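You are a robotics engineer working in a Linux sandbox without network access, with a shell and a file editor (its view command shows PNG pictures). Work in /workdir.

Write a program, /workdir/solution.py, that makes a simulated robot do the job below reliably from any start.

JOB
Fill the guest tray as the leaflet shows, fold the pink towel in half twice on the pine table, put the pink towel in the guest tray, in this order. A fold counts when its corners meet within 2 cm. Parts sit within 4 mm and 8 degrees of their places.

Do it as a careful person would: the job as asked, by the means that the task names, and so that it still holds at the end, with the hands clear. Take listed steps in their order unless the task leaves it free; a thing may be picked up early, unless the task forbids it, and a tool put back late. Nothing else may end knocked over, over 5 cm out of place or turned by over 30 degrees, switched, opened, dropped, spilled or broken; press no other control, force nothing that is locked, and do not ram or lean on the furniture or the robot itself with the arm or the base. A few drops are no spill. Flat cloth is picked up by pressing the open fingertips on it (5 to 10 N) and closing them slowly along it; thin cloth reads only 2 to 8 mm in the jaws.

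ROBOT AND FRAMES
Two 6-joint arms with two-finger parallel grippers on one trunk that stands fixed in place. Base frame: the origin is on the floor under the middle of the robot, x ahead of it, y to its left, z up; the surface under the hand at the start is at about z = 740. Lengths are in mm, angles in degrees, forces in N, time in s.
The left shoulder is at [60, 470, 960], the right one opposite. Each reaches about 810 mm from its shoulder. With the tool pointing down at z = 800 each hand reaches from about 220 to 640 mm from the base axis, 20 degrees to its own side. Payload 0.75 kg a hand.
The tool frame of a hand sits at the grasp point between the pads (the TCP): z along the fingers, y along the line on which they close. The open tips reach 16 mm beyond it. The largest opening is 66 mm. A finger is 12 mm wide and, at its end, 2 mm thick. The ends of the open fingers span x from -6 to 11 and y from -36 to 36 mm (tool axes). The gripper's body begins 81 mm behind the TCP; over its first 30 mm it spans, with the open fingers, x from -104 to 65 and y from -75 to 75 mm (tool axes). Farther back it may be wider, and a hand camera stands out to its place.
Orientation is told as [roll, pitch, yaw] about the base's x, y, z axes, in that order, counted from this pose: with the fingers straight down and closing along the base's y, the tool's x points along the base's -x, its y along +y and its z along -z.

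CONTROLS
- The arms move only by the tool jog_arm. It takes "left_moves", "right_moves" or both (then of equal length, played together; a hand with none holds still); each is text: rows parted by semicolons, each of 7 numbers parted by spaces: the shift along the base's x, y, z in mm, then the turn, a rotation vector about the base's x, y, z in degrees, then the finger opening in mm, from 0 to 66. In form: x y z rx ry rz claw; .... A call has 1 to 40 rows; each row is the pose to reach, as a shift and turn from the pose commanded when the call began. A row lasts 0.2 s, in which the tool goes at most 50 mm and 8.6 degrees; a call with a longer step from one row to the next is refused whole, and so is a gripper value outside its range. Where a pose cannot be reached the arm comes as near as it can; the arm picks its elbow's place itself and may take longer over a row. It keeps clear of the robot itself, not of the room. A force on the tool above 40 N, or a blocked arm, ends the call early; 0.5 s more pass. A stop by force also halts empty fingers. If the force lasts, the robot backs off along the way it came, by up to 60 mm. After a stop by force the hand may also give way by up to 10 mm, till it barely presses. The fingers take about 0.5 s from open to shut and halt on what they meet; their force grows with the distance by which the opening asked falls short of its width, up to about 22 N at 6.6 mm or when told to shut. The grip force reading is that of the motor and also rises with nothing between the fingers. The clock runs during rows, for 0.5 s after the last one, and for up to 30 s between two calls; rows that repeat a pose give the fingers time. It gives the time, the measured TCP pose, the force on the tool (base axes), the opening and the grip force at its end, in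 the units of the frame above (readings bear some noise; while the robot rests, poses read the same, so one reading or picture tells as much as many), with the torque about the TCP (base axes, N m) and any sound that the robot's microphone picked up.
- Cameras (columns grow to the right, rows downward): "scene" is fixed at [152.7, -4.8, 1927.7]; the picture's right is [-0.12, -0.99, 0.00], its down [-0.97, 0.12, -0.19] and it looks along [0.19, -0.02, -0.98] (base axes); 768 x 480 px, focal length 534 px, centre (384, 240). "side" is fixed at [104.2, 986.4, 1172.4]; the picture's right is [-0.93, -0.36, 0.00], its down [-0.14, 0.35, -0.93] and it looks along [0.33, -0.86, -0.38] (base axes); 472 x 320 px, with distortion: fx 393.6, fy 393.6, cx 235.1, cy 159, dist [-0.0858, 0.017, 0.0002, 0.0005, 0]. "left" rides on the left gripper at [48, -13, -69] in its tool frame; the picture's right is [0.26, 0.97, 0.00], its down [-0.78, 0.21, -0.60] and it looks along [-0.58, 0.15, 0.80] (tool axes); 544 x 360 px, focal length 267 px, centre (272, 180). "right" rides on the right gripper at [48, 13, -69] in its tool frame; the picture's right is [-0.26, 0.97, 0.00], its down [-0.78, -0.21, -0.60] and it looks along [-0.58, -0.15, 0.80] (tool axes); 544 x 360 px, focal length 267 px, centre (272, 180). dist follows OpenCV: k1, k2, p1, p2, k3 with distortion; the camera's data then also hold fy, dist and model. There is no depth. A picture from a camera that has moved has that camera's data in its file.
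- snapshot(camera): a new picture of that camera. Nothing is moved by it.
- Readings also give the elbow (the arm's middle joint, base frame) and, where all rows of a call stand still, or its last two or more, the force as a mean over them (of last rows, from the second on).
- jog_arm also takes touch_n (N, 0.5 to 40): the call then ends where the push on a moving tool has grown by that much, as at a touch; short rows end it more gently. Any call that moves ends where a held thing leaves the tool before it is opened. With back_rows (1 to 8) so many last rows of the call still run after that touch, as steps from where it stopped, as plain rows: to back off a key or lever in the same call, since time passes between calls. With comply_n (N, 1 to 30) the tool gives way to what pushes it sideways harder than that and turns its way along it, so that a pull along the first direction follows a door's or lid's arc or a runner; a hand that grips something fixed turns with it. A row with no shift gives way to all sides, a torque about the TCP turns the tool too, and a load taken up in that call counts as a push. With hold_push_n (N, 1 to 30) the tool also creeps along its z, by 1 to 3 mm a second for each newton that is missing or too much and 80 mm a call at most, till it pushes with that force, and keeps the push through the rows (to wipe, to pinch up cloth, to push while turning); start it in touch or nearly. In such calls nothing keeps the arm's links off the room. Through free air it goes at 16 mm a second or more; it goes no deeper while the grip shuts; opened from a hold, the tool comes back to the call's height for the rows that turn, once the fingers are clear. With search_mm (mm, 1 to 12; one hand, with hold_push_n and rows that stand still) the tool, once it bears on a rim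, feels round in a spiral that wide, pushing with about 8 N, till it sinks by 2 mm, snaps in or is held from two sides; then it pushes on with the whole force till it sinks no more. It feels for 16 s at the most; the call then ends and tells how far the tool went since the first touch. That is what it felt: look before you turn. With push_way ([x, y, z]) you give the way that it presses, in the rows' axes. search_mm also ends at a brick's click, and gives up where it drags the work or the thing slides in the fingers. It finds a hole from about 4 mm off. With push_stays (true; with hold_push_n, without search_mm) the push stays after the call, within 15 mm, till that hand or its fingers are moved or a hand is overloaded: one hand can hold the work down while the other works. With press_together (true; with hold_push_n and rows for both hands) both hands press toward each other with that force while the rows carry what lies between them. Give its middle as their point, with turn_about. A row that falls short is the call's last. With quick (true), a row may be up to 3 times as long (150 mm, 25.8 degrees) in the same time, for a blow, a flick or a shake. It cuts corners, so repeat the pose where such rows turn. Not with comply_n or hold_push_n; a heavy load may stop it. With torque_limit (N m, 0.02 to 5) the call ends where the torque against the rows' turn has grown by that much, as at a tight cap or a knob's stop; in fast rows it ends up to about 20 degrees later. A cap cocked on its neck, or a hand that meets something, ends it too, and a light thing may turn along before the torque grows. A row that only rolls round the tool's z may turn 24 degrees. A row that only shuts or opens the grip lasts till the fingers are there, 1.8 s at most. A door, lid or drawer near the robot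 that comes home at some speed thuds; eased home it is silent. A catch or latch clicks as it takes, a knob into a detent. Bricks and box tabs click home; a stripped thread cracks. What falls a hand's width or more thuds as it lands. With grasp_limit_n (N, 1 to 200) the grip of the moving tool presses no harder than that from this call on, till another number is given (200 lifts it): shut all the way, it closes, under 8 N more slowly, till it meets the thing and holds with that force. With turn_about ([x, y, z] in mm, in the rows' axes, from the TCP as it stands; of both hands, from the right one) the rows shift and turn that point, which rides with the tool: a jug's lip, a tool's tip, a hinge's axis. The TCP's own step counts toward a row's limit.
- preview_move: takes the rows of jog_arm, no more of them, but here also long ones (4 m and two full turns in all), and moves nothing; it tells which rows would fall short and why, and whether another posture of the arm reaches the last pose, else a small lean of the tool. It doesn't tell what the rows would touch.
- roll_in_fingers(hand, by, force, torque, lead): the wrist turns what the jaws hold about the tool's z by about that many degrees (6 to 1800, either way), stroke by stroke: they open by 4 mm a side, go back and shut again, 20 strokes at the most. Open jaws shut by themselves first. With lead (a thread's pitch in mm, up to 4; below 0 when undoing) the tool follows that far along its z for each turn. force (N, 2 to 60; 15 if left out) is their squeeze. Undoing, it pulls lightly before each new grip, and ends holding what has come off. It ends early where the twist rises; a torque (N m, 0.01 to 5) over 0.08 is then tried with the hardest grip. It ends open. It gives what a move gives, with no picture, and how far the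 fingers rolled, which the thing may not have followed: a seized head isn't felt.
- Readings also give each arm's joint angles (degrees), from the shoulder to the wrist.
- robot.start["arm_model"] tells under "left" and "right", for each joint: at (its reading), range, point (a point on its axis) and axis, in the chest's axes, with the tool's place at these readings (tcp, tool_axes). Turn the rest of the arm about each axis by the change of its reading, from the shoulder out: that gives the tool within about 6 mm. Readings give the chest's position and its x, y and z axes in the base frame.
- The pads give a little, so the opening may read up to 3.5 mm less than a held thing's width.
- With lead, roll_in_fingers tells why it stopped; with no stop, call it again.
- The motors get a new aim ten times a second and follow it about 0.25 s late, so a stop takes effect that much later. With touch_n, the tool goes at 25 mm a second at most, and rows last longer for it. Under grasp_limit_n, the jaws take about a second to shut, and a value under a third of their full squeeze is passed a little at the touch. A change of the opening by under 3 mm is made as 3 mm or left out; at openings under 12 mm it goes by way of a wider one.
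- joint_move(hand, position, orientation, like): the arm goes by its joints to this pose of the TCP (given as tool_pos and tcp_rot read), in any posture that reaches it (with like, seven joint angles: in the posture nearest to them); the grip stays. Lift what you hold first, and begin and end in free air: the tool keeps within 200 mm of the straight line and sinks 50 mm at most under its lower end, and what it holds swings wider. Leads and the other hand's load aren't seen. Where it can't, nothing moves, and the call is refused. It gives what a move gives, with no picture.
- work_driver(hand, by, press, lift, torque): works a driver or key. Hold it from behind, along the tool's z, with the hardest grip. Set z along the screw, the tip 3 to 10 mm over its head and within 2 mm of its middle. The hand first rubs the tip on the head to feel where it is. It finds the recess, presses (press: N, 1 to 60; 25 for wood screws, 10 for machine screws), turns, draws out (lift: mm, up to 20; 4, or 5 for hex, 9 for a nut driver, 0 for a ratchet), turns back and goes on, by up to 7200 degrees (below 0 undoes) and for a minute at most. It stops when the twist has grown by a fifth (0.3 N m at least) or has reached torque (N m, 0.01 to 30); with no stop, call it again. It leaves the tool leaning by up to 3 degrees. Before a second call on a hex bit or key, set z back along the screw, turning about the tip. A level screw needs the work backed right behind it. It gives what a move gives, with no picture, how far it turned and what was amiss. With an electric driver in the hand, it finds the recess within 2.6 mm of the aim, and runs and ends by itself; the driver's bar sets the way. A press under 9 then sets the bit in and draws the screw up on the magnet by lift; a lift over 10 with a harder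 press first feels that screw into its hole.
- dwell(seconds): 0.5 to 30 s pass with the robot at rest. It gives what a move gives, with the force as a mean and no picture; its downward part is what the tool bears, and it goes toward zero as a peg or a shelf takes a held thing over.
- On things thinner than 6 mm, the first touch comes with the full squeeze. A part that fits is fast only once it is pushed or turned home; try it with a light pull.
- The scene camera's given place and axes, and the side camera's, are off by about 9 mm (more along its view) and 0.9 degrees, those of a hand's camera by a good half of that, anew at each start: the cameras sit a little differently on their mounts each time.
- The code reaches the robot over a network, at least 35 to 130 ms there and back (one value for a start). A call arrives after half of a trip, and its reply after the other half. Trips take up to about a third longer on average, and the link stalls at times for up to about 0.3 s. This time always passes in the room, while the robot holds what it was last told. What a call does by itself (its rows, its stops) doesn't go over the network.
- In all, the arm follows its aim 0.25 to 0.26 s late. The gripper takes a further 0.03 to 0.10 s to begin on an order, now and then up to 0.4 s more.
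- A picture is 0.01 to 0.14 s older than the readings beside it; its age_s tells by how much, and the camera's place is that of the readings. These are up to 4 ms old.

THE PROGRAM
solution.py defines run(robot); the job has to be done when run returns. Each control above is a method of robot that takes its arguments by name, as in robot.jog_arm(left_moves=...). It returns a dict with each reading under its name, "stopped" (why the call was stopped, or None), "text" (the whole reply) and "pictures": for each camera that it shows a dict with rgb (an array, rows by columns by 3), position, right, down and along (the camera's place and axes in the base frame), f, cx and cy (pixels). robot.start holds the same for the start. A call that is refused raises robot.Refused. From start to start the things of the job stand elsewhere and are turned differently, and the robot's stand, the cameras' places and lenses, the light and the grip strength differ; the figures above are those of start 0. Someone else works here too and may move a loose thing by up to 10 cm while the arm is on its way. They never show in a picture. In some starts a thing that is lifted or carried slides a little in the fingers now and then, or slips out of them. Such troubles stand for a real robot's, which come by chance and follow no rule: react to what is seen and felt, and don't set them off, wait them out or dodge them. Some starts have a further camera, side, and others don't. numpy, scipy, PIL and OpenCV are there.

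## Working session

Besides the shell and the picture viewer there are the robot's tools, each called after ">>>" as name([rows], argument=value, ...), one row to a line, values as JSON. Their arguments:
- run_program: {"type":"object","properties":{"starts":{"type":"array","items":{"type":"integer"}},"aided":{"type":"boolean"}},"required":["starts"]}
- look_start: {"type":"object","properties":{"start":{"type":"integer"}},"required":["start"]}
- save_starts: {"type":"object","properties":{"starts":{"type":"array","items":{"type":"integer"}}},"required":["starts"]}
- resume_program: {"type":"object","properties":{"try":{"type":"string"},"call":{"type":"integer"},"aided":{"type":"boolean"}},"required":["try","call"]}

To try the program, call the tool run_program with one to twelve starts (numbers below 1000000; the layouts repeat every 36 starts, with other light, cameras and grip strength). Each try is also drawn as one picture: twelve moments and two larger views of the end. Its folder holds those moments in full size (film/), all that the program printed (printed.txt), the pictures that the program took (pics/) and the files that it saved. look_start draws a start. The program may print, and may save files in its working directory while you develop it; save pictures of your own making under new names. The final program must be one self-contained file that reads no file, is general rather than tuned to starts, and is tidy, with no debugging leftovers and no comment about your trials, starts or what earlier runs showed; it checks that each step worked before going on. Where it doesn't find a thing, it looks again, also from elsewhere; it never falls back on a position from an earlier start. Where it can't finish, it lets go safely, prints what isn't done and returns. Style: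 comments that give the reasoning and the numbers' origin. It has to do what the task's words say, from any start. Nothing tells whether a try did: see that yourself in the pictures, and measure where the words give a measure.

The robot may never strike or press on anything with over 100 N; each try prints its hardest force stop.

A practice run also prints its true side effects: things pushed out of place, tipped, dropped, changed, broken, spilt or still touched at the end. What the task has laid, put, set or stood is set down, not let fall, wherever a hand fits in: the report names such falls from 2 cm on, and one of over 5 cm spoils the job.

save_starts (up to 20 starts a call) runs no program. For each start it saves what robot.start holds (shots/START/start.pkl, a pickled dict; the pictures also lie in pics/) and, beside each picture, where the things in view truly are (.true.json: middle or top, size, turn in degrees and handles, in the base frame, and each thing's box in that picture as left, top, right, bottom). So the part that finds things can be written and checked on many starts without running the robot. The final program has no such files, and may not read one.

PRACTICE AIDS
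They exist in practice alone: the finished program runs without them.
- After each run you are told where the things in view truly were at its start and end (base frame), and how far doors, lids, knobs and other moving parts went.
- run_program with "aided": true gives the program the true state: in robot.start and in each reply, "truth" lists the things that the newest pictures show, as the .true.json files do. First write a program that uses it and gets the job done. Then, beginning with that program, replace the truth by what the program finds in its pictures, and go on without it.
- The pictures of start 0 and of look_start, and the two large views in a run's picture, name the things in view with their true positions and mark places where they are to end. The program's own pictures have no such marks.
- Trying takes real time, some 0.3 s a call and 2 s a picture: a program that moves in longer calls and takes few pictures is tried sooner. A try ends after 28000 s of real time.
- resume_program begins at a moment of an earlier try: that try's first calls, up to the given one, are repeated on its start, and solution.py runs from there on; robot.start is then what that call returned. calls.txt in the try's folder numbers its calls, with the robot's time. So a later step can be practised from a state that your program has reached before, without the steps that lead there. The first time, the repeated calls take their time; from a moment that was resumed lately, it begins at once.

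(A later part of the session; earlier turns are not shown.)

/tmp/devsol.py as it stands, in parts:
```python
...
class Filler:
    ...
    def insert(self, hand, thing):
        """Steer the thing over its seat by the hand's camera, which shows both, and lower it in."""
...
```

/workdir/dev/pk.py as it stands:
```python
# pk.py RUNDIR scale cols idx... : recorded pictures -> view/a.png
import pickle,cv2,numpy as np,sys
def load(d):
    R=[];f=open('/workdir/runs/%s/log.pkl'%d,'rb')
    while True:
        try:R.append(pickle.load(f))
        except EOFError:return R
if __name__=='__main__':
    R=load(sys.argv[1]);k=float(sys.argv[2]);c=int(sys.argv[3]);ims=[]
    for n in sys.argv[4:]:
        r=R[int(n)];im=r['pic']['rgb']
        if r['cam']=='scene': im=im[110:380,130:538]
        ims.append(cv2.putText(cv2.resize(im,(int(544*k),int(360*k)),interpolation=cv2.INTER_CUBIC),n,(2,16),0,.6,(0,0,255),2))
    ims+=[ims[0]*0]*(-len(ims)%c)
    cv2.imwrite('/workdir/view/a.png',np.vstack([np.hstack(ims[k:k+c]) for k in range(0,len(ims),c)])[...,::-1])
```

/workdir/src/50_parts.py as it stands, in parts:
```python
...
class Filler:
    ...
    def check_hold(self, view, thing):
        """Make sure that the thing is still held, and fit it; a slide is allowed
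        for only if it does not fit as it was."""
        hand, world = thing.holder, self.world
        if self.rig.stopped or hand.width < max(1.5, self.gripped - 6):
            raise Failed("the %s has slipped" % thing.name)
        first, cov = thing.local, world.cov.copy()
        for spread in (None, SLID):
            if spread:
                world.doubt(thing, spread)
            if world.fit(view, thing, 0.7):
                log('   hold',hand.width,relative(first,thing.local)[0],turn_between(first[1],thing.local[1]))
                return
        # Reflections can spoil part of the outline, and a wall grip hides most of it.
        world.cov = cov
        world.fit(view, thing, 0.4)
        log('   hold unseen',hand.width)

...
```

```bash
cd /workdir; cat dev/reg.py; cat /tmp/a.py; python3 /tmp/a.py 084 2>&1 | head -90
```

```text
import re,glob,sys,numpy as np
np.set_printoptions(linewidth=220,suppress=True,precision=1)
rows=[]
for f in sorted(g for r in sys.argv[1:] for g in glob.glob('/workdir/runs/%s_start*/log.txt'%r)):
    r=None
    for l in open(f):
        if l.startswith('TRIAL'): r=eval(l[6:]); r['s']=int(f.split('start')[1].split('/')[0]); rows.append(r)
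        if r is None: continue
        m=re.match(r'STEP folds 1.*pairs (\[.*?\]) (\[.*?\])',l)
        if m and 'R' not in r: r['R'],r['L']=np.array(eval(m[1])),np.array(eval(m[2]))
        m=re.match(r'STEP folds ([23]).*stack (\[.*?\]) (\[\[.*?\]\]) max (\d+)',l)
        if m and 'S'+m[1] not in r: r['S'+m[1]]=np.array(eval(m[3])); r['P'+m[1]]=np.array(eval(m[2])); r['g'+m[1]]=int(m[4])
        m=re.match(r'  SEEN([123]) (\d+) (\[\[.*?\]\]) true (\d+) (\[.*\])',l)
        if m: r.setdefault('seen'+m[1],[]).append((int(m[2]),np.array(eval(m[3])),int(m[4]),np.array(eval(m[5]))))
        m=re.match(r'  pushed rim (-?\d+) dz (\S+)',l)
        if m: r['rim'],r['dz']=int(m[1]),float(m[2])
        m=re.match(r'  lifted (\S+) stayed (\S+) (MISS)?',l)
        if m: r['w'],r['miss']=float(m[1]),bool(m[3])
        m=re.match(r'  hover (\w+) (\d) \[(.*?)\] err (\[.*\])',l)
        if m: r['hov'+m[1]]=(int(m[2]),eval(m[4]))
def fit(name,y,xs,rs):
    rs=[r for r in rs if all(k in r for k in xs if isinstance(k,str))]
    Y=[];X=[]
    for r in rs:
        try: v=y(r); x=[r[k] if isinstance(k,str) else k[1](r) for k in xs]
        except (KeyError,IndexError): continue
        Y.append(v);X.append(x)
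    Y=np.array(Y,float);X=np.array(X,float).reshape(len(Y),-1);m=X.mean(0);A=np.c_[np.ones(len(Y)),X-m]
    b=np.linalg.lstsq(A,Y,rcond=None)[0];res=Y-A@b;s=np.sqrt(res@res/max(1,len(Y)-A.shape[1]));se=s*np.sqrt(np.diag(np.linalg.pinv(A.T@A)))
    print('%-10s n%d mean %.1f sd %.1f res %.1f |'%(name,len(Y),b[0],Y.std(),s),' '.join('%s(%.0f) %.2f±%.2f'%(k if isinstance(k,str) else k[0],mm,bb,e) for k,mm,bb,e in zip(xs,m,b[1:],se[1:])))
exec(open('/workdir/dev/reg.py').read())
for r in rows:
    print(r['s'],[r[k] for k in ('span','land1','aside','depth','brush','h2','drag')],'R',r['R'][:2] if 'R' in r else '','L',r['L'][:2] if 'L' in r else '',r['S2'].tolist() if 'S2' in r else '',r.get('g2'),r.get('hovright'))
for n,k in (('Rx',lambda r:r['R'][0]),('Ry',lambda r:r['R'][1]),('Lx',lambda r:r['L'][0]),('Ly',lambda r:r['L'][1])): fit(n,k,['span','land1'],rows)
ok=[r for r in rows if 'S2' in r]
def inner(r):
    return r['S2'][1:][:,:2]
F=['aside','depth','brush','h2']
Ly=('Ly',lambda r:r['L'][1]);Lx=('Lx',lambda r:r['L'][0]);Ry=('Ry',lambda r:r['R'][1]);Rx=('Rx',lambda r:r['R'][0])
def L3(r):
    a=r['S2'][:2]; k=np.argmax([np.linalg.norm(v[:2]-r['R'][:2]) for v in a]); return a[k]
for sub in (ok,[r for r in ok if r['depth']==36]):
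  G=[f for f in F if len({r[f] for r in sub})>1]
  fit('L3y',lambda r:L3(r)[1],G+[Ly,Ry],sub); fit('L4y',lambda r:r['S2'][2][1],G+[Ly,Ry],sub); fit('L3-4y',lambda r:L3(r)[1]-r['S2'][2][1],G+[Ly,Ry],sub)
  fit('L3x',lambda r:L3(r)[0],G+[Lx,Rx],sub); fit('L4x',lambda r:r['S2'][2][0],G+[Lx,Rx],sub); fit('L4z',lambda r:r['S2'][2][2],G,sub); fit('gap',lambda r:r['g2'],G,sub)
112 [4, 33, 55, 36, 22, 17, 26] R [21 -7] L [ -4 -17] [[5, -9, 5], [-2, -8, 18], [4, 5, 20]] 14 (2, [[-5, -2, -3]])
112 [16, 28, 40, 36, 38, 17, 16] R [-5 -9] L [ -7 -17] [[-8, -9, 6], [-6, -16, 16], [3, -2, 24]] 17 (2, [[-4, -2, -3]])
112 [4, 33, 40, 36, 38, 24, 16] R [17 -5] L [ -7 -12] [[-1, -8, 5], [0, -11, 11], [8, 2, 20]] 15 (2, [[-6, 1, -5]])
138 [16, 28, 55, 36, 22, 24, 26] R [-1 -8] L [ -7 -11] [[-2, -10, 5], [-2, -18, 19], [10, 5, 37]] 26 (2, [[0, -5, -4]])
138 [16, 33, 40, 36, 38, 24, 26] R [-1 -4] L [ -2 -12] [[-2, -4, 6], [-6, -9, 12], [0, 3, 17]] 13 (2, [[-1, -3, -3]])
138 [4, 33, 40, 30, 22, 17, 16] R [12 -4] L [  0 -14]  None (2, [[1, -5, -3]])
138 [16, 33, 55, 36, 22, 24, 26] R [-1 -5] L [  1 -12] [[-1, -4, 5], [-3, -10, 11], [-4, 6, 17]] 16 (2, [[-1, -6, -3]])
144 [4, 33, 55, 30, 22, 17, 16] R [1 0] L [ 1 -9] [[0, 0, 5], [-4, -16, 11], [-7, -4, 21]] 16 (2, [[-1, 0, -3]])
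144 [16, 33, 40, 36, 38, 17, 16] R [-5 -6] L [  8 -16] [[-5, -8, 6], [-10, -15, 11], [-7, 5, 26]] 20 (2, [[-4, 0, -3]])
147 [4, 33, 40, 36, 22, 24, 26] R [11 -1] L [  1 -14] [[6, -2, 7], [1, -2, 13], [2, 7, 23]] 10 (2, [[0, 1, -6]])
147 [4, 28, 55, 36, 38, 24, 26] R [  6 -11] L [ -8 -15] [[0, -12, 5], [3, -16, 11], [13, 1, 33]] 20 (2, [[1, 0, -3]])
150 [4, 28, 55, 30, 38, 17, 16] R [ 2 -7] L [  0 -13] [[-1, -9, 4], [-10, -25, 7], [-5, -15, 19]] 27 (2, [[-4, -5, -3]])
150 [4, 28, 40, 30, 38, 17, 26] R [-1 -4] L [  0 -15] [[-1, -4, 5], [-6, -25, 8], [-5, -13, 18]] 26 (2, [[-4, -4, -3]])
150 [4, 28, 55, 36, 38, 24, 26] R [ 0 -9] L [ -8 -18] [[-1, -10, 5], [-1, -20, 17], [7, 0, 24]] 22 (2, [[-4, -5, -3]])
150 [16, 33, 55, 36, 22, 24, 26] R [13 -5] L [ -1 -11] [[7, -8, 9], [2, -9, 18], [0, 6, 28]] 16 (2, [[-3, -6, -4]])
155 [16, 28, 55, 36, 38, 17, 26] R [ 0 -4] L [ -5 -12] [[-5, -5, 5], [-5, -10, 16], [5, 5, 31]] 18 (2, [[-1, -2, -3]])
155 [4, 33, 55, 36, 22, 24, 26] R [ 1 -5] L [ -3 -16] [[1, -6, 5], [-2, -17, 12], [4, -10, 18]] 17 (2, [[0, 2, -3]])
155 [16, 33, 55, 30, 22, 24, 26] R [  6 -10] L [-12 -16] [[2, -11, 5], [0, -17, 13], [21, -6, 36]] 24 (2, [[-1, 0, -3]])
155 [4, 28, 40, 30, 22, 17, 16] R [ 0 -3] L [ 6 13] [[1, -3, 6], [-4, -14, 11], [1, -3, 23]] 15 (2, [[-2, 3, -3]])
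158 [16, 28, 40, 36, 22, 17, 26] R [ 1 -7] L [ -7 -14] [[-2, -9, 5], [6, -21, 16], [15, 0, 25]] 23 (2, [[0, -6, -3]])
158 [4, 28, 55, 36, 38, 17, 16] R [-4 -3] L [ -5 -12] [[-7, -5, 4], [-7, -9, 11], [-3, 1, 20]] 11 (2, [[-2, -3, -3]])
158 [16, 28, 55, 30, 38, 24, 16] R [ -1 -12] L [ -5 -21] [[-9, -27, 1], [-4, -13, 2], [-5, -20, 15]] 28 (2, [[-1, -6, -3]])
158 [16, 28, 55, 30, 22, 24, 16] R [ -4 -11] L [ -7 -16] [[-8, -12, 2], [-9, -19, 6], [2, -9, 26]] 21 (2, [[-1, -6, -3]])
161 [4, 28, 55, 30, 38, 17, 16] R [ 0 -5] L [ -4 -12] [[-6, -25, 3], [-1, -6, 5], [1, -14, 19]] 26 (2, [[0, -1, -12]])
161 [16, 33, 55, 30, 38, 17, 26] R [ 3 -9] L [ -4 -13] [[1, -9, 4], [-3, -23, 11], [2, -12, 16]] 23 (2, [[5, -3, -3]])
161 [16, 33, 40, 36, 38, 17, 16] R [ 5 -9] L [ -4 -14] [[2, -10, 4], [0, -15, 14], [4, 4, 18]] 19 (2, [[4, -2, -4]])
164 [4, 33, 40, 36, 38, 24, 26] R [ 6 -1] L [ -2 -15] [[4, -2, 8], [0, -5, 15], [1, 6, 19]] 11 (2, [[0, 1, -3]])
164 [16, 28, 40, 30, 22, 24, 26] R [-24   2] L [-4 -6] [[-24, 1, 0], [-28, -19, 2], [-28, -2, 21]] 34 (2, [[2, 2, -4]])
164 [4, 28, 40, 36, 22, 17, 26] R [-5  2] L [ -2 -13] [[-6, 1, 6], [-13, -3, 13], [-10, 5, 20]] 13 (2, [[2, 1, -3]])
Rx         n29 mean 1.8 sd 8.1 res 6.5 | span(10) -0.48±0.20 land1(30) 1.79±0.49
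Ry         n29 mean -5.5 sd 3.7 res 3.6 | span(10) -0.23±0.11 land1(30) 0.19±0.27
Lx         n29 mean -3.1 sd 4.2 res 4.2 | span(10) -0.15±0.13 land1(30) 0.45±0.31
Ly         n29 mean -12.9 sd 5.7 res 5.9 | span(10) -0.12±0.18 land1(30) -0.29±0.44
L3y        n28 mean -14.9 sd 6.8 res 4.5 | aside(49) 0.01±0.13 depth(34) 1.57±0.32 brush(31) -0.07±0.12 h2(20) 0.26±0.26 Ly(-13) 0.15±0.18 Ry(-6) 0.70±0.28
L4y        n28 mean -1.7 sd 7.6 res 4.1 | aside(49) -0.07±0.12 depth(34) 2.18±0.29 brush(31) -0.15±0.11 h2(20) 0.09±0.24 Ly(-13) 0.28±0.17 Ry(-6) 0.27±0.26
L3-4y      n28 mean -13.1 sd 4.2 res 4.3 | aside(49) 0.08±0.13 depth(34) -0.61±0.31 brush(31) 0.08±0.12 h2(20) 0.17±0.25 Ly(-13) -0.13±0.17 Ry(-6) 0.43±0.27
L3x        n28 mean -4.6 sd 6.1 res 4.3 | aside(49) 0.03±0.12 depth(34) 0.44±0.32 brush(31) -0.04±0.11 h2(20) -0.10±0.26 Lx(-3) -0.17±0.22 Rx(1) 0.52±0.11
L4x        n28 mean 1.0 sd 8.9 res 6.5 | aside(49) 0.01±0.19 depth(34) 0.33±0.47 brush(31) -0.03±0.16 h2(20) -0.21±0.39 Lx(-3) -1.05±0.33 Rx(1) 0.58±0.17
L4z        n28 mean 22.6 sd 5.8 res 5.8 | aside(49) 0.18±0.15 depth(34) 0.41±0.40 brush(31) -0.16±0.14 h2(20) 0.16±0.33
gap        n28 mean 19.3 sd 5.9 res 5.0 | aside(49) 0.05±0.13 depth(34) -1.25±0.34 brush(31) 0.11±0.12 h2(20) 0.24±0.29
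L3y        n18 mean -11.5 sd 5.4 res 4.2 | aside(48) 0.03±0.15 brush(31) 0.10±0.14 h2(21) 0.16±0.30 Ly(-14) 0.13±0.52 Ry(-5) 1.32±0.37
L4y        n18 mean 2.7 sd 4.0 res 4.3 | aside(48) -0.07±0.15 brush(31) 0.00±0.14 h2(21) -0.09±0.30 Ly(-14) 0.72±0.52 Ry(-5) 0.17±0.37
L3-4y      n18 mean -14.2 sd 4.6 res 4.1 | aside(48) 0.09±0.15 brush(31) 0.09±0.13 h2(21) 0.25±0.29 Ly(-14) -0.58±0.50 Ry(-5) 1.14±0.36
L3x        n18 mean -2.7 sd 4.4 res 3.8 | aside(48) -0.07±0.13 brush(31) -0.10±0.12 h2(21) 0.33±0.28 Lx(-3) -0.40±0.25 Rx(3) 0.24±0.13
L4x        n18 mean 2.9 sd 6.3 res 4.9 | aside(48) -0.05±0.17 brush(31) -0.03±0.16 h2(21) 0.25±0.35 Lx(-3) -1.15±0.31 Rx(3) 0.17±0.16
L4z        n18 mean 23.3 sd 5.6 res 6.0 | aside(48) 0.28±0.20 brush(31) 0.04±0.18 h2(21) -0.04±0.42
gap        n18 mean 16.7 sd 4.3 res 4.7 | aside(48) 0.15±0.15 brush(31) 0.01±0.14 h2(21) -0.11±0.33
```

```bash
cd /workdir; grep -n -E "FAILED|PLAN|STOP" runs/084_start141/log.txt | head -30; echo; grep -n -E "FAILED|PLAN|STOP" runs/084_start153/log.txt | head -30; for f in runs/0[5-8]*_start*/log.txt; do n=$(grep -c "has slipped" $f); [ $n -gt 0 ] && echo $f $(grep "has slipped" $f | sed 's/FAILED the //; s/ has slipped//' | tr '\n' ','); done
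```

```text
60:PLAN soap dish left tilt 0 w 56 spot [312.   4. 740.] 
85:PLAN soap dish right tilt 8 w 56 spot None 
99:STOP stopped in row 3 (right hand): the held thing left the tool; the commanded pose is now the measured one
100:FAILED the soap dish has slipped
117:PLAN soap dish right tilt 0 w 56 spot None 
122:FAILED the soap dish is not where it was
133:FAILED no way was found to take it to the tray
144:FAILED no way was found to take it to the tray
155:FAILED no way was found to take it to the tray
166:PLAN soap dish left tilt 0 w 56 spot [316.  12. 740.] 
170:FAILED the soap dish is not where it was
181:FAILED no way was found to take it to the tray
192:FAILED no way was found to take it to the tray
203:PLAN soap dish left tilt 0 w 56 spot [316.  12. 740.] 
207:FAILED the soap dish is not where it was
218:PLAN soap dish left tilt 8 w 56 spot [316.   0. 740.] 
222:FAILED the soap dish is not where it was
233:FAILED no way was found to take it to the tray
241:FAILED the soap dish is not in its place: no way was found to take it to the tray

60:PLAN soap dish left tilt 0 w 56 spot [324.  60. 740.] 
69:STOP stopped in row 4 (left hand): the held thing left the tool; the commanded pose is now the measured one
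70:FAILED the soap dish has slipped
80:PLAN soap dish left tilt 8 w 3.2 spot [324.  36. 740.] 
85:FAILED the soap dish is not where it was
94:PLAN soap dish right tilt 0 w 56 spot None 
97:FAILED the soap dish is not where it was
106:PLAN soap dish right tilt 0 w 56 spot None 
109:FAILED the soap dish is not where it was
118:PLAN soap dish right tilt 0 w 56 spot None 
121:FAILED the soap dish is not where it was
130:PLAN soap dish right tilt 0 w 56 spot None 
134:FAILED the soap dish is not where it was
143:PLAN soap dish right tilt 0 w 56 spot None 
146:FAILED the soap dish is not where it was
155:PLAN soap dish right tilt 0 w 56 spot None 
158:FAILED the soap dish is not where it was
167:PLAN soap dish right tilt 0 w 56 spot None 
170:FAILED the soap dish is not where it was
179:PLAN soap dish right tilt 0 w 56 spot None 
183:FAILED the soap dish is not where it was
195:PLAN soap dish right tilt 32 w 56 spot [328.  44. 740.] 
198:FAILED the soap dish is not where it was
207:PLAN soap dish right tilt 0 w 56 spot None 
210:FAILED the soap dish is not where it was
217:FAILED the soap dish is not in its place: the soap dish is not where it was
runs/052_start10/log.txt soap dish,guest soap,guest soap,
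runs/052_start11/log.txt guest soap,
runs/052_start8/log.txt guest soap,guest soap,guest soap,
runs/055_start45/log.txt tumbler,
runs/055_start48/log.txt FAILED a layer of the towel out,
runs/055_start49/log.txt guest soap,
runs/055_start52/log.txt tumbler,
runs/055_start67/log.txt soap dish,
runs/077_start29/log.txt FAILED a layer of the towel out,
runs/078_start112/log.txt guest soap,
runs/078_start124/log.txt FAILED a layer of the towel out, FAILED a layer of the towel out, FAILED a layer of the towel out,
runs/078_start127/log.txt FAILED a layer of the towel out, FAILED a layer of the towel out, FAILED a layer of the towel out, FAILED a layer of the towel out,
runs/078_start133/log.txt soap dish, FAILED a layer of the towel out,
runs/084_start141/log.txt soap dish,
runs/084_start153/log.txt soap dish,
runs/084_start161/log.txt tumbler,
```

```bash
cd /workdir; sed -n 84,135p runs/084_start141/log.txt; echo; sed -n 60,100p runs/084_start153/log.txt; python3 - <<'E'
import sys; sys.path.insert(0,'dev')
from pk import load
for d in ('084_start141','084_start153'):
    R=load(d)
    for t in R[-1]['truth']:
        if t['name']=='soap dish': print(d,t)
    for r in R[::-1]:
        t=[t for t in r['truth'] or [] if t['name']=='soap dish']
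        if t: print(t); break
E
```

```text
   fit guest lotion True 32/32/32 chi 0.3 sd 0.22 err [ 4.  12.  -0.3] tilt 0.1/0
PLAN soap dish right tilt 8 w 56 spot None 
LOOK 18 right t=71.5 call 53
   fit guest tray False 13/15/38 chi 12.2 sd 0.29 
   fit guest soap False 15/15/70 chi 8.9 sd 0.24 
   fit guest shampoo True 54/72/72 chi 9.1 sd 0.43 err [ 5.6  8.9 -0.6] tilt 0.0/0
   fit guest lotion True 33/37/37 chi 7.5 sd 0.21 err [ 3.8 12.1 -0.2] tilt 0.1/0
   fit soap dish True 70/70/70 chi 23.7 sd 0.30 err [6.5 6.5 0.3] yaw 0.5 tilt 0.1/0
LOOK 19 right t=73.2 call 55
   fit guest soap False 17/17/42 chi 3.3 sd 0.32 
   fit guest shampoo False 20/28/28 chi 2.0 sd 0.09 
   fit soap dish True 70/70/70 chi 12.8 sd 0.32 err [6.8 6.5 0.4] yaw 0.5 tilt 0.0/0
LOOK 20 right t=77.0 call 59
   fit soap dish True 65/65/80 chi 0.9 sd 0.37 err [7.6 6.  4.6] yaw 0.2 tilt 0.4/0
   hold 55.1 [ 0.1 -0.1  0.3] [-0.2  0.2 -0. ]
STOP stopped in row 3 (right hand): the held thing left the tool; the commanded pose is now the measured one
FAILED the soap dish has slipped
LOOK 21 scene t=90.8 call 69
   fit guest tray True 270/289/298 chi 0.1 sd 0.19 err [10.6  6.8 -0.2] yaw 0.5 tilt 0.4/0
   fit soap dish True 42/56/56 chi 1.0 sd 0.22 err [  6.9  17.9 -18. ] yaw 0.6 tilt 0.0/90
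   fit guest soap True 70/70/70 chi 1.9 sd 0.42 err [ 5.5 10.1 -0.2] yaw 0.8 tilt 0.1/0
   fit tumbler True 44/45/45 chi 2.1 sd 0.29 err [4.7 8.9 0.1] tilt 0.1/0
   fit guest shampoo True 28/29/29 chi 1.4 sd 0.29 err [ 6.1  8.7 -1.1] tilt 0.1/0
   fit guest lotion True 32/32/32 chi 0.3 sd 0.22 err [ 5.2 11.2 -0.1] tilt 0.1/0
LOOK 22 right t=94.9 call 71
   fit soap dish False 11/42/70 chi 2.8 sd 0.35 
   fit soap dish False 17/42/50 chi 0.0 sd 0.25 
LOOK 23 right t=97.2 call 73
   fit soap dish False 10/23/30 chi 0.0 sd 0.25 
   fit soap dish False 20/24/70 chi 1.5 sd 0.37 
LOOK 24 right t=99.8 call 75
   fit soap dish False 38/70/70 chi 32.2 sd 0.25 
   fit soap dish True 48/67/70 chi 0.1 sd 0.24 err [ 29.6  20.1 -18. ] yaw 0.6 tilt 0.0/90
PLAN soap dish right tilt 0 w 56 spot None 
LOOK 25 right t=102.9 call 77
   fit guest tray False 30/32/70 chi 2.9 sd 0.20 
   fit soap dish False 25/51/51 chi 13.2 sd 0.26 
   fit soap dish False 26/51/51 chi 0.5 sd 0.24 
FAILED the soap dish is not where it was
LOOK 26 scene t=106.8 call 79
   fit guest tray True 280/298/298 chi 0.1 sd 0.20 err [10.7  7.  -0.2] yaw 0.5 tilt 0.4/0
   fit soap dish True 42/56/56 chi 1.0 sd 0.21 err [  6.9  18.  -18. ] yaw 0.7 tilt 0.0/90
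   fit guest soap True 70/70/70 chi 1.9 sd 0.40 err [ 5.4 10.3 -0.2] yaw 0.8 tilt 0.2/0
   fit tumbler True 44/45/45 chi 2.1 sd 0.28 err [4.6 9.  0.1] tilt 0.1/0
   fit guest shampoo True 29/29/29 chi 1.2 sd 0.34 err [ 6.1  8.8 -1.1] tilt 0.1/0
   fit guest lotion True 32/32/32 chi 0.3 sd 0.23 err [ 5.1 11.2 -0.1] tilt 0.1/0
LOOK 27 right t=110.9 call 81
   fit soap dish False 9/70/70 chi 19.6 sd 0.48 
   fit soap dish True 35/42/64 chi 0.0 sd 0.08 err [ 347.8 -167.8  -18. ] yaw 30.3 tilt 0.0/90
FAILED no way was found to take it to the tray
LOOK 28 scene t=116.8 call 83
   fit guest tray True 279/298/298 chi 0.1 sd 0.20 err [10.7  7.1 -0.2] yaw 0.6 tilt 0.4/0

PLAN soap dish left tilt 0 w 56 spot [324.  60. 740.] 
LOOK 12 left t=32.6 call 23
   fit guest soap False 19/19/70 chi 4.2 sd 0.55 
   fit soap dish True 57/57/57 chi 1.5 sd 0.19 err [-6.2  3.  -0.1] yaw 0.5 tilt 0.0/0
LOOK 13 left t=34.4 call 25
   fit soap dish True 85/85/85 chi 0.7 sd 0.31 err [-6.4  3.3 -0.2] yaw 0.5 tilt 0.0/0
LOOK 14 left t=38.6 call 29
   fit soap dish True 84/84/101 chi 0.2 sd 0.36 err [-6.5  3.5  0.3] yaw 0.6 tilt 0.4/0
   hold 55.0 [-0.1  0.1  0.1] [-0.2 -0.1 -0.1]
STOP stopped in row 4 (left hand): the held thing left the tool; the commanded pose is now the measured one
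FAILED the soap dish has slipped
LOOK 15 scene t=55.8 call 41
   fit guest tray True 264/264/264 chi 0.2 sd 0.20 err [-4.3 -0.1 -0.1] yaw 0.3 tilt 0.1/0
   fit soap dish True 38/45/45 chi 1.8 sd 0.39 err [ -9.9   2.3 -20. ] yaw -0.3 tilt 0.0/71
   fit guest soap True 62/62/62 chi 1.4 sd 0.23 err [-5.5  2.5  0. ] yaw -0.4 tilt 0.0/0
   fit tumbler True 33/33/33 chi 6.9 sd 0.25 err [-4.   2.3 -0.2] tilt 0.1/0
   fit guest shampoo True 25/25/25 chi 0.4 sd 0.27 err [-5.6  1.7 -0.4] tilt 0.1/0
   fit guest lotion True 24/24/24 chi 0.3 sd 0.27 err [-4.9  1.4 -0.4] tilt 0.1/0
LOOK 16 left t=59.5 call 43
   fit soap dish True 32/46/70 chi 34.0 sd 0.26 err [-11.2   1.5 -19.9] yaw -0.3 tilt 0.0/71
PLAN soap dish left tilt 8 w 3.2 spot [324.  36. 740.] 
LOOK 17 left t=62.6 call 45
   fit guest shampoo True 101/104/104 chi 17.5 sd 0.38 err [-6.1  1.8 -0.4] tilt 0.1/0
   fit soap dish False 28/44/51 chi 64.9 sd 0.32 
   fit soap dish False 30/43/49 chi 0.5 sd 0.32 
FAILED the soap dish is not where it was
LOOK 18 scene t=66.8 call 47
   fit guest tray True 263/263/264 chi 0.1 sd 0.19 err [-4.6 -0.  -0.2] yaw 0.3 tilt 0.1/0
   fit guest soap True 62/62/62 chi 1.3 sd 0.23 err [-6.3  2.5  0. ] yaw -0.4 tilt 0.0/0
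   fit tumbler True 33/33/33 chi 6.7 sd 0.25 err [-4.9  2.3 -0.3] tilt 0.1/0
   fit guest shampoo True 25/25/25 chi 0.4 sd 0.25 err [-6.2  1.7 -0.4] tilt 0.1/0
   fit guest lotion True 24/24/24 chi 0.2 sd 0.28 err [-5.6  1.4 -0.5] tilt 0.1/0
LOOK 19 right t=69.9 call 49
   fit soap dish True 46/50/70 chi 0.7 sd 0.21 err [  34.6 -631.8  -14.5] yaw 66.3 tilt 1.9/71
PLAN soap dish right tilt 0 w 56 spot None 
LOOK 20 right t=72.4 call 51
   fit guest tray True 247/263/375 chi 3.4 sd 0.32 err [-4.4 -0.2 -0.1] yaw 0.3 tilt 0.1/0
FAILED the soap dish is not where it was
LOOK 21 scene t=75.1 call 53
   fit guest tray True 264/264/264 chi 0.1 sd 0.19 err [-4.4 -0.1 -0.1] yaw 0.3 tilt 0.1/0
   fit guest soap True 62/62/62 chi 1.3 sd 0.22 err [-6.2  2.4  0. ] yaw -0.5 tilt 0.0/0
084_start141 {'name': 'soap dish', 'centre': [327.0, -140.0, 768.0], 'size': [56.0, 85.0, 20.0], 'yaw': -69.0, 'tilt': 90, 'foot_top_z': [740.0, 796.0]}
[{'name': 'soap dish', 'centre': [327.0, -140.0, 768.0], 'size': [56.0, 85.0, 20.0], 'yaw': -69.0, 'tilt': 90, 'foot_top_z': [740.0, 796.0]}]
084_start153 {'name': 'soap dish', 'centre': [318.0, 154.0, 770.0], 'size': [56.0, 85.0, 20.0], 'yaw': 24.0, 'tilt': 71, 'foot_top_z': [740.0, 799.0]}
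[{'name': 'soap dish', 'centre': [318.0, 154.0, 770.0], 'size': [56.0, 85.0, 20.0], 'yaw': 24.0, 'tilt': 71, 'foot_top_z': [740.0, 799.0]}]
```

```bash
cd /workdir; python3 dev/pk.py 084_start141 0.9 3 21 22 23 24 25 27; cp view/a.png view/b.png; python3 dev/pk.py 084_start153 0.9 3 15 16 17 19 20 22; python3 -c "
import cv2,numpy as np
cv2.imwrite('view/a.png',np.vstack([cv2.imread('view/b.png'),cv2.imread('view/a.png')]))"
```

```text
(no output)
```

View /workdir/view/a.png

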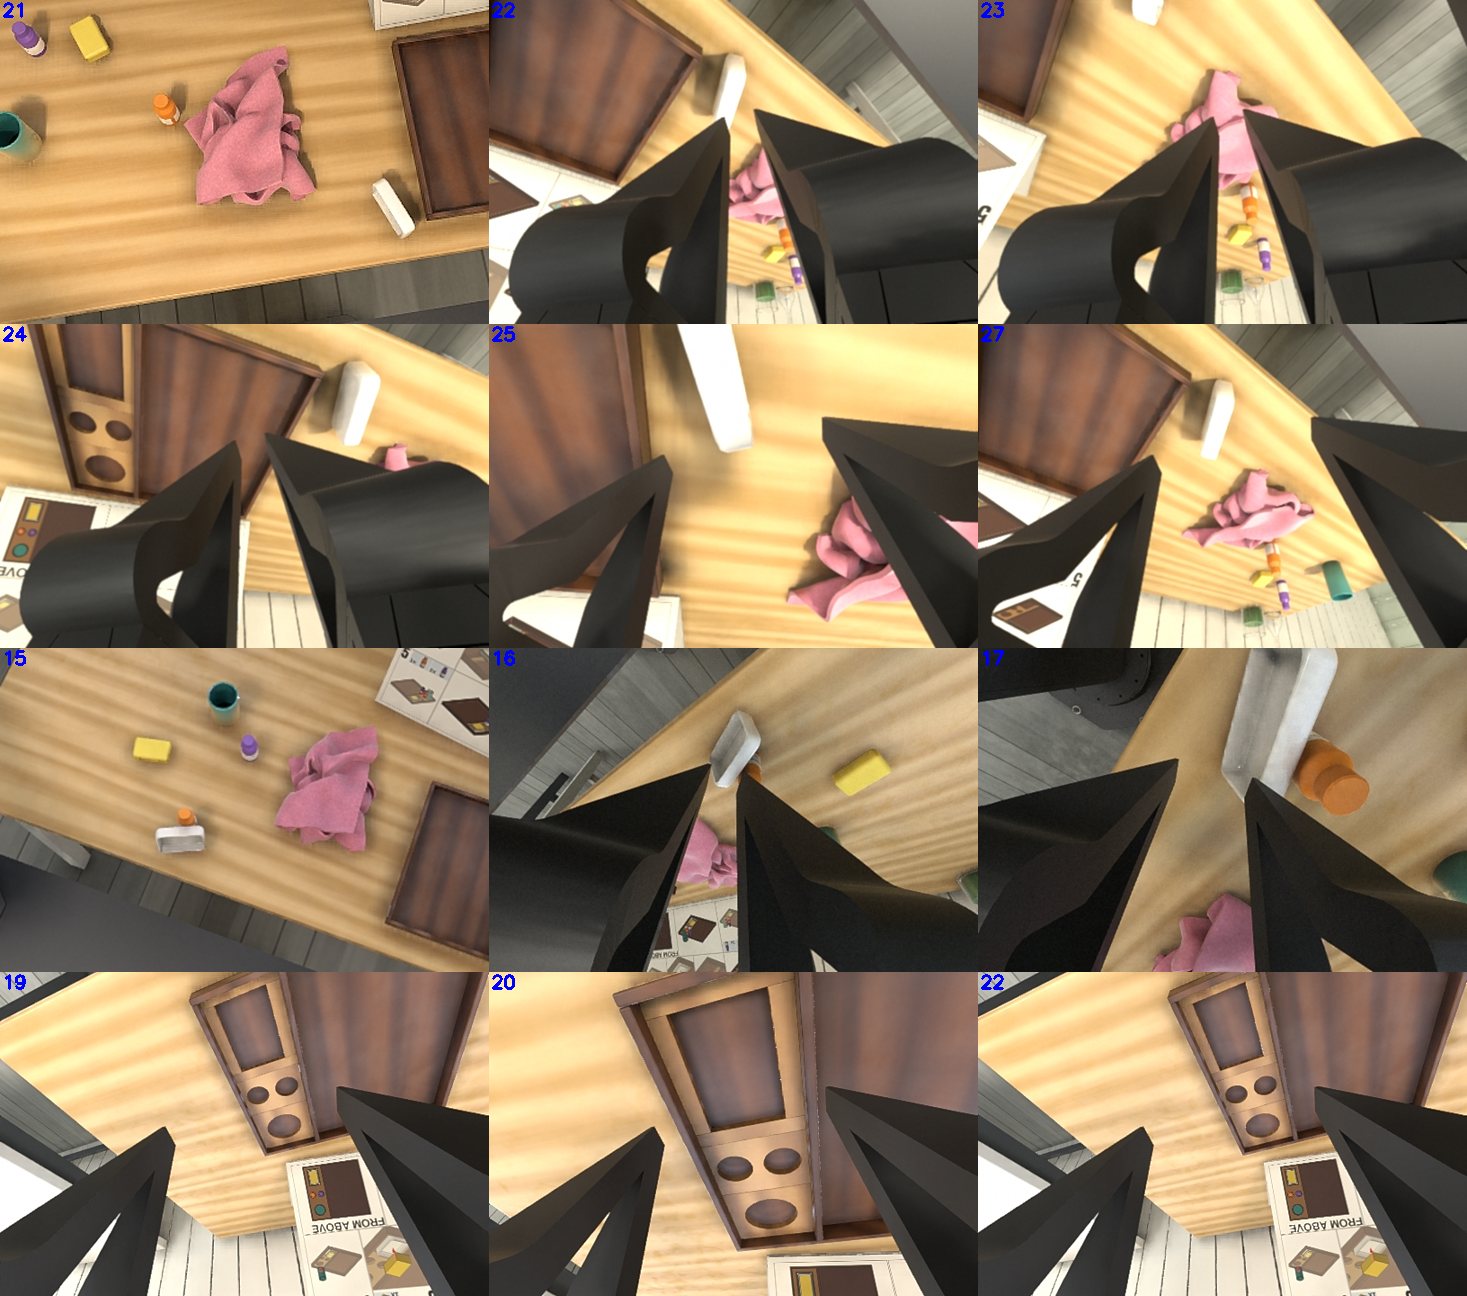

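```bash
cd /workdir; cp -r src dev/src_1045; cat dev/replay.py; cat dev/ed.py; cat dev/build.sh; cat dev/exp32.py; head -5 runs/084_start141/calls.txt; sed -n 66,74p runs/084_start141/calls.txt | cut -c1-150
```

```text
# exec this; replay(run,start,upto=look index,own=False) re-runs the program on the recorded replies; returns its globals (G['ONFIT'] hooks via setup)
import os,pickle,glob,types,cv2,numpy as np
class Done(BaseException): pass
def replay(run,s,upto=9999,own=False,setup=None,exp=None):
    os.environ['LOGFILE']='/workdir/view/replay.txt'; d=f'/workdir/runs/{run}_start{s}'
    C=pickle.load(open(d+'/calls.pkl','rb')); G={'__name__':'sol'}
    exec(compile(open(d+'/solution.py' if own else '/workdir/solution.py').read(),'solution.py','exec'),G)
    class R:
        start=C[0][2]; Refused=type('Refused',(Exception,),{}); k=0
        def __getattr__(s,n):
            def f(**kw):
                if n=='snapshot':
                    if len(G['REC'])>upto: raise Done
                    while s.k+1<len(C) and C[s.k+1][0]!=n: s.k+=1; G['TABLE'].rig.note(C[s.k][2])
                elif s.k+1<len(C) and C[s.k+1][0]=='snapshot': return [c for c in C[:s.k+1] if c[0]!='snapshot'][-1][2]
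                s.k+=1
                if s.k>=len(C): raise Done
                if n=='snapshot' and C[s.k][1]!=kw: print('diverged at look',len(G['REC'])); raise Done
                return C[s.k][2]
            return f
    init=G['Table'].__init__
    def keep(self,robot): init(self,robot); G['TABLE']=self
    G['Table'].__init__=keep
    if setup: setup(G)
    try: G['run'](R())
    except Done: pass
    return G
def draw(view,L,im=None,k=1.5):
    if im is None: im=cv2.resize(view.rgb,None,fx=k,fy=k,interpolation=cv2.INTER_CUBIC)
    for u,g,s in zip(L['uv'],L['good'],L['shown']) if L else ():
        cv2.circle(im,tuple(np.int32((u+.5)*k*4-2)),5,(0,255,0) if g else (255,0,0) if s else (0,0,255),-1,cv2.LINE_AA,2)
    return im
def save(f,ims,cols):
    H=max(i.shape[0] for i in ims);W=max(i.shape[1] for i in ims); M=np.zeros(((len(ims)+cols-1)//cols*H,cols*W,3),np.uint8)
    for k,i in enumerate(ims): M[k//cols*H:k//cols*H+i.shape[0],k%cols*W:k%cols*W+i.shape[1]]=i
    cv2.imwrite(f,M[...,::-1])
def sub(f,a,b,n=1):
    f='/workdir/src/'+f; s=open(f).read(); assert s.count(a)>=1,(f,a); open(f,'w').write(s.replace(a,b) if n==0 else s.replace(a,b,n))
def between(f,a,b,new):
    f='/workdir/src/'+f; s=open(f).read(); i=s.index(a); j=s.index(b,i) if b else len(s); open(f,'w').write(s[:i]+new+s[j:])
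#!/bin/bash
# build.sh [dev files appended after hooks]
cd /workdir; if [ $# -gt 0 ]; then cat src/*.py dev/hooks.py dev/show.py "$@" > solution.py; else cat src/*.py > solution.py; fi; python3 -m py_compile solution.py
@guarded
def run(robot):
    F=restore(robot,'/workdir/runs/047_start29/ck_packet.pkl'); T=F.table; T.side=False
    sh=Shape(T.overview()); c=corners_(); c=c[np.argsort(c[:,2])]; stack(True)
    F.lowest=Corner(at_height(c[0]+[1,-4,0],740),[LEFT,AHEAD],6); F.second=at_height(c[1],740); F.skew=0; F.folds=2; F.mishaps=0; F.centre=sh.outline.mean(0)
    global MEET; MEET=40
    F.step(sh); film(T,'right','scene')
    F.step(F.find()); show(T,'DONE')
    F.mishaps=3
    try: F.step(F.find())
    except Failed as e: log('FAILED',e); F.recover()
    F.find()
1 0.8 s joint_move
2 1.6 s joint_move
3 5.5 s jog_arm
4 5.5 s snapshot
5 11.0 s jog_arm
66 86.6 s jog_arm
67 90.0 s jog_arm
68 90.8 s joint_move
69 90.9 s snapshot
70 94.9 s jog_arm
71 95.0 s snapshot
72 97.2 s jog_arm
73 97.2 s snapshot
74 99.8 s jog_arm
```

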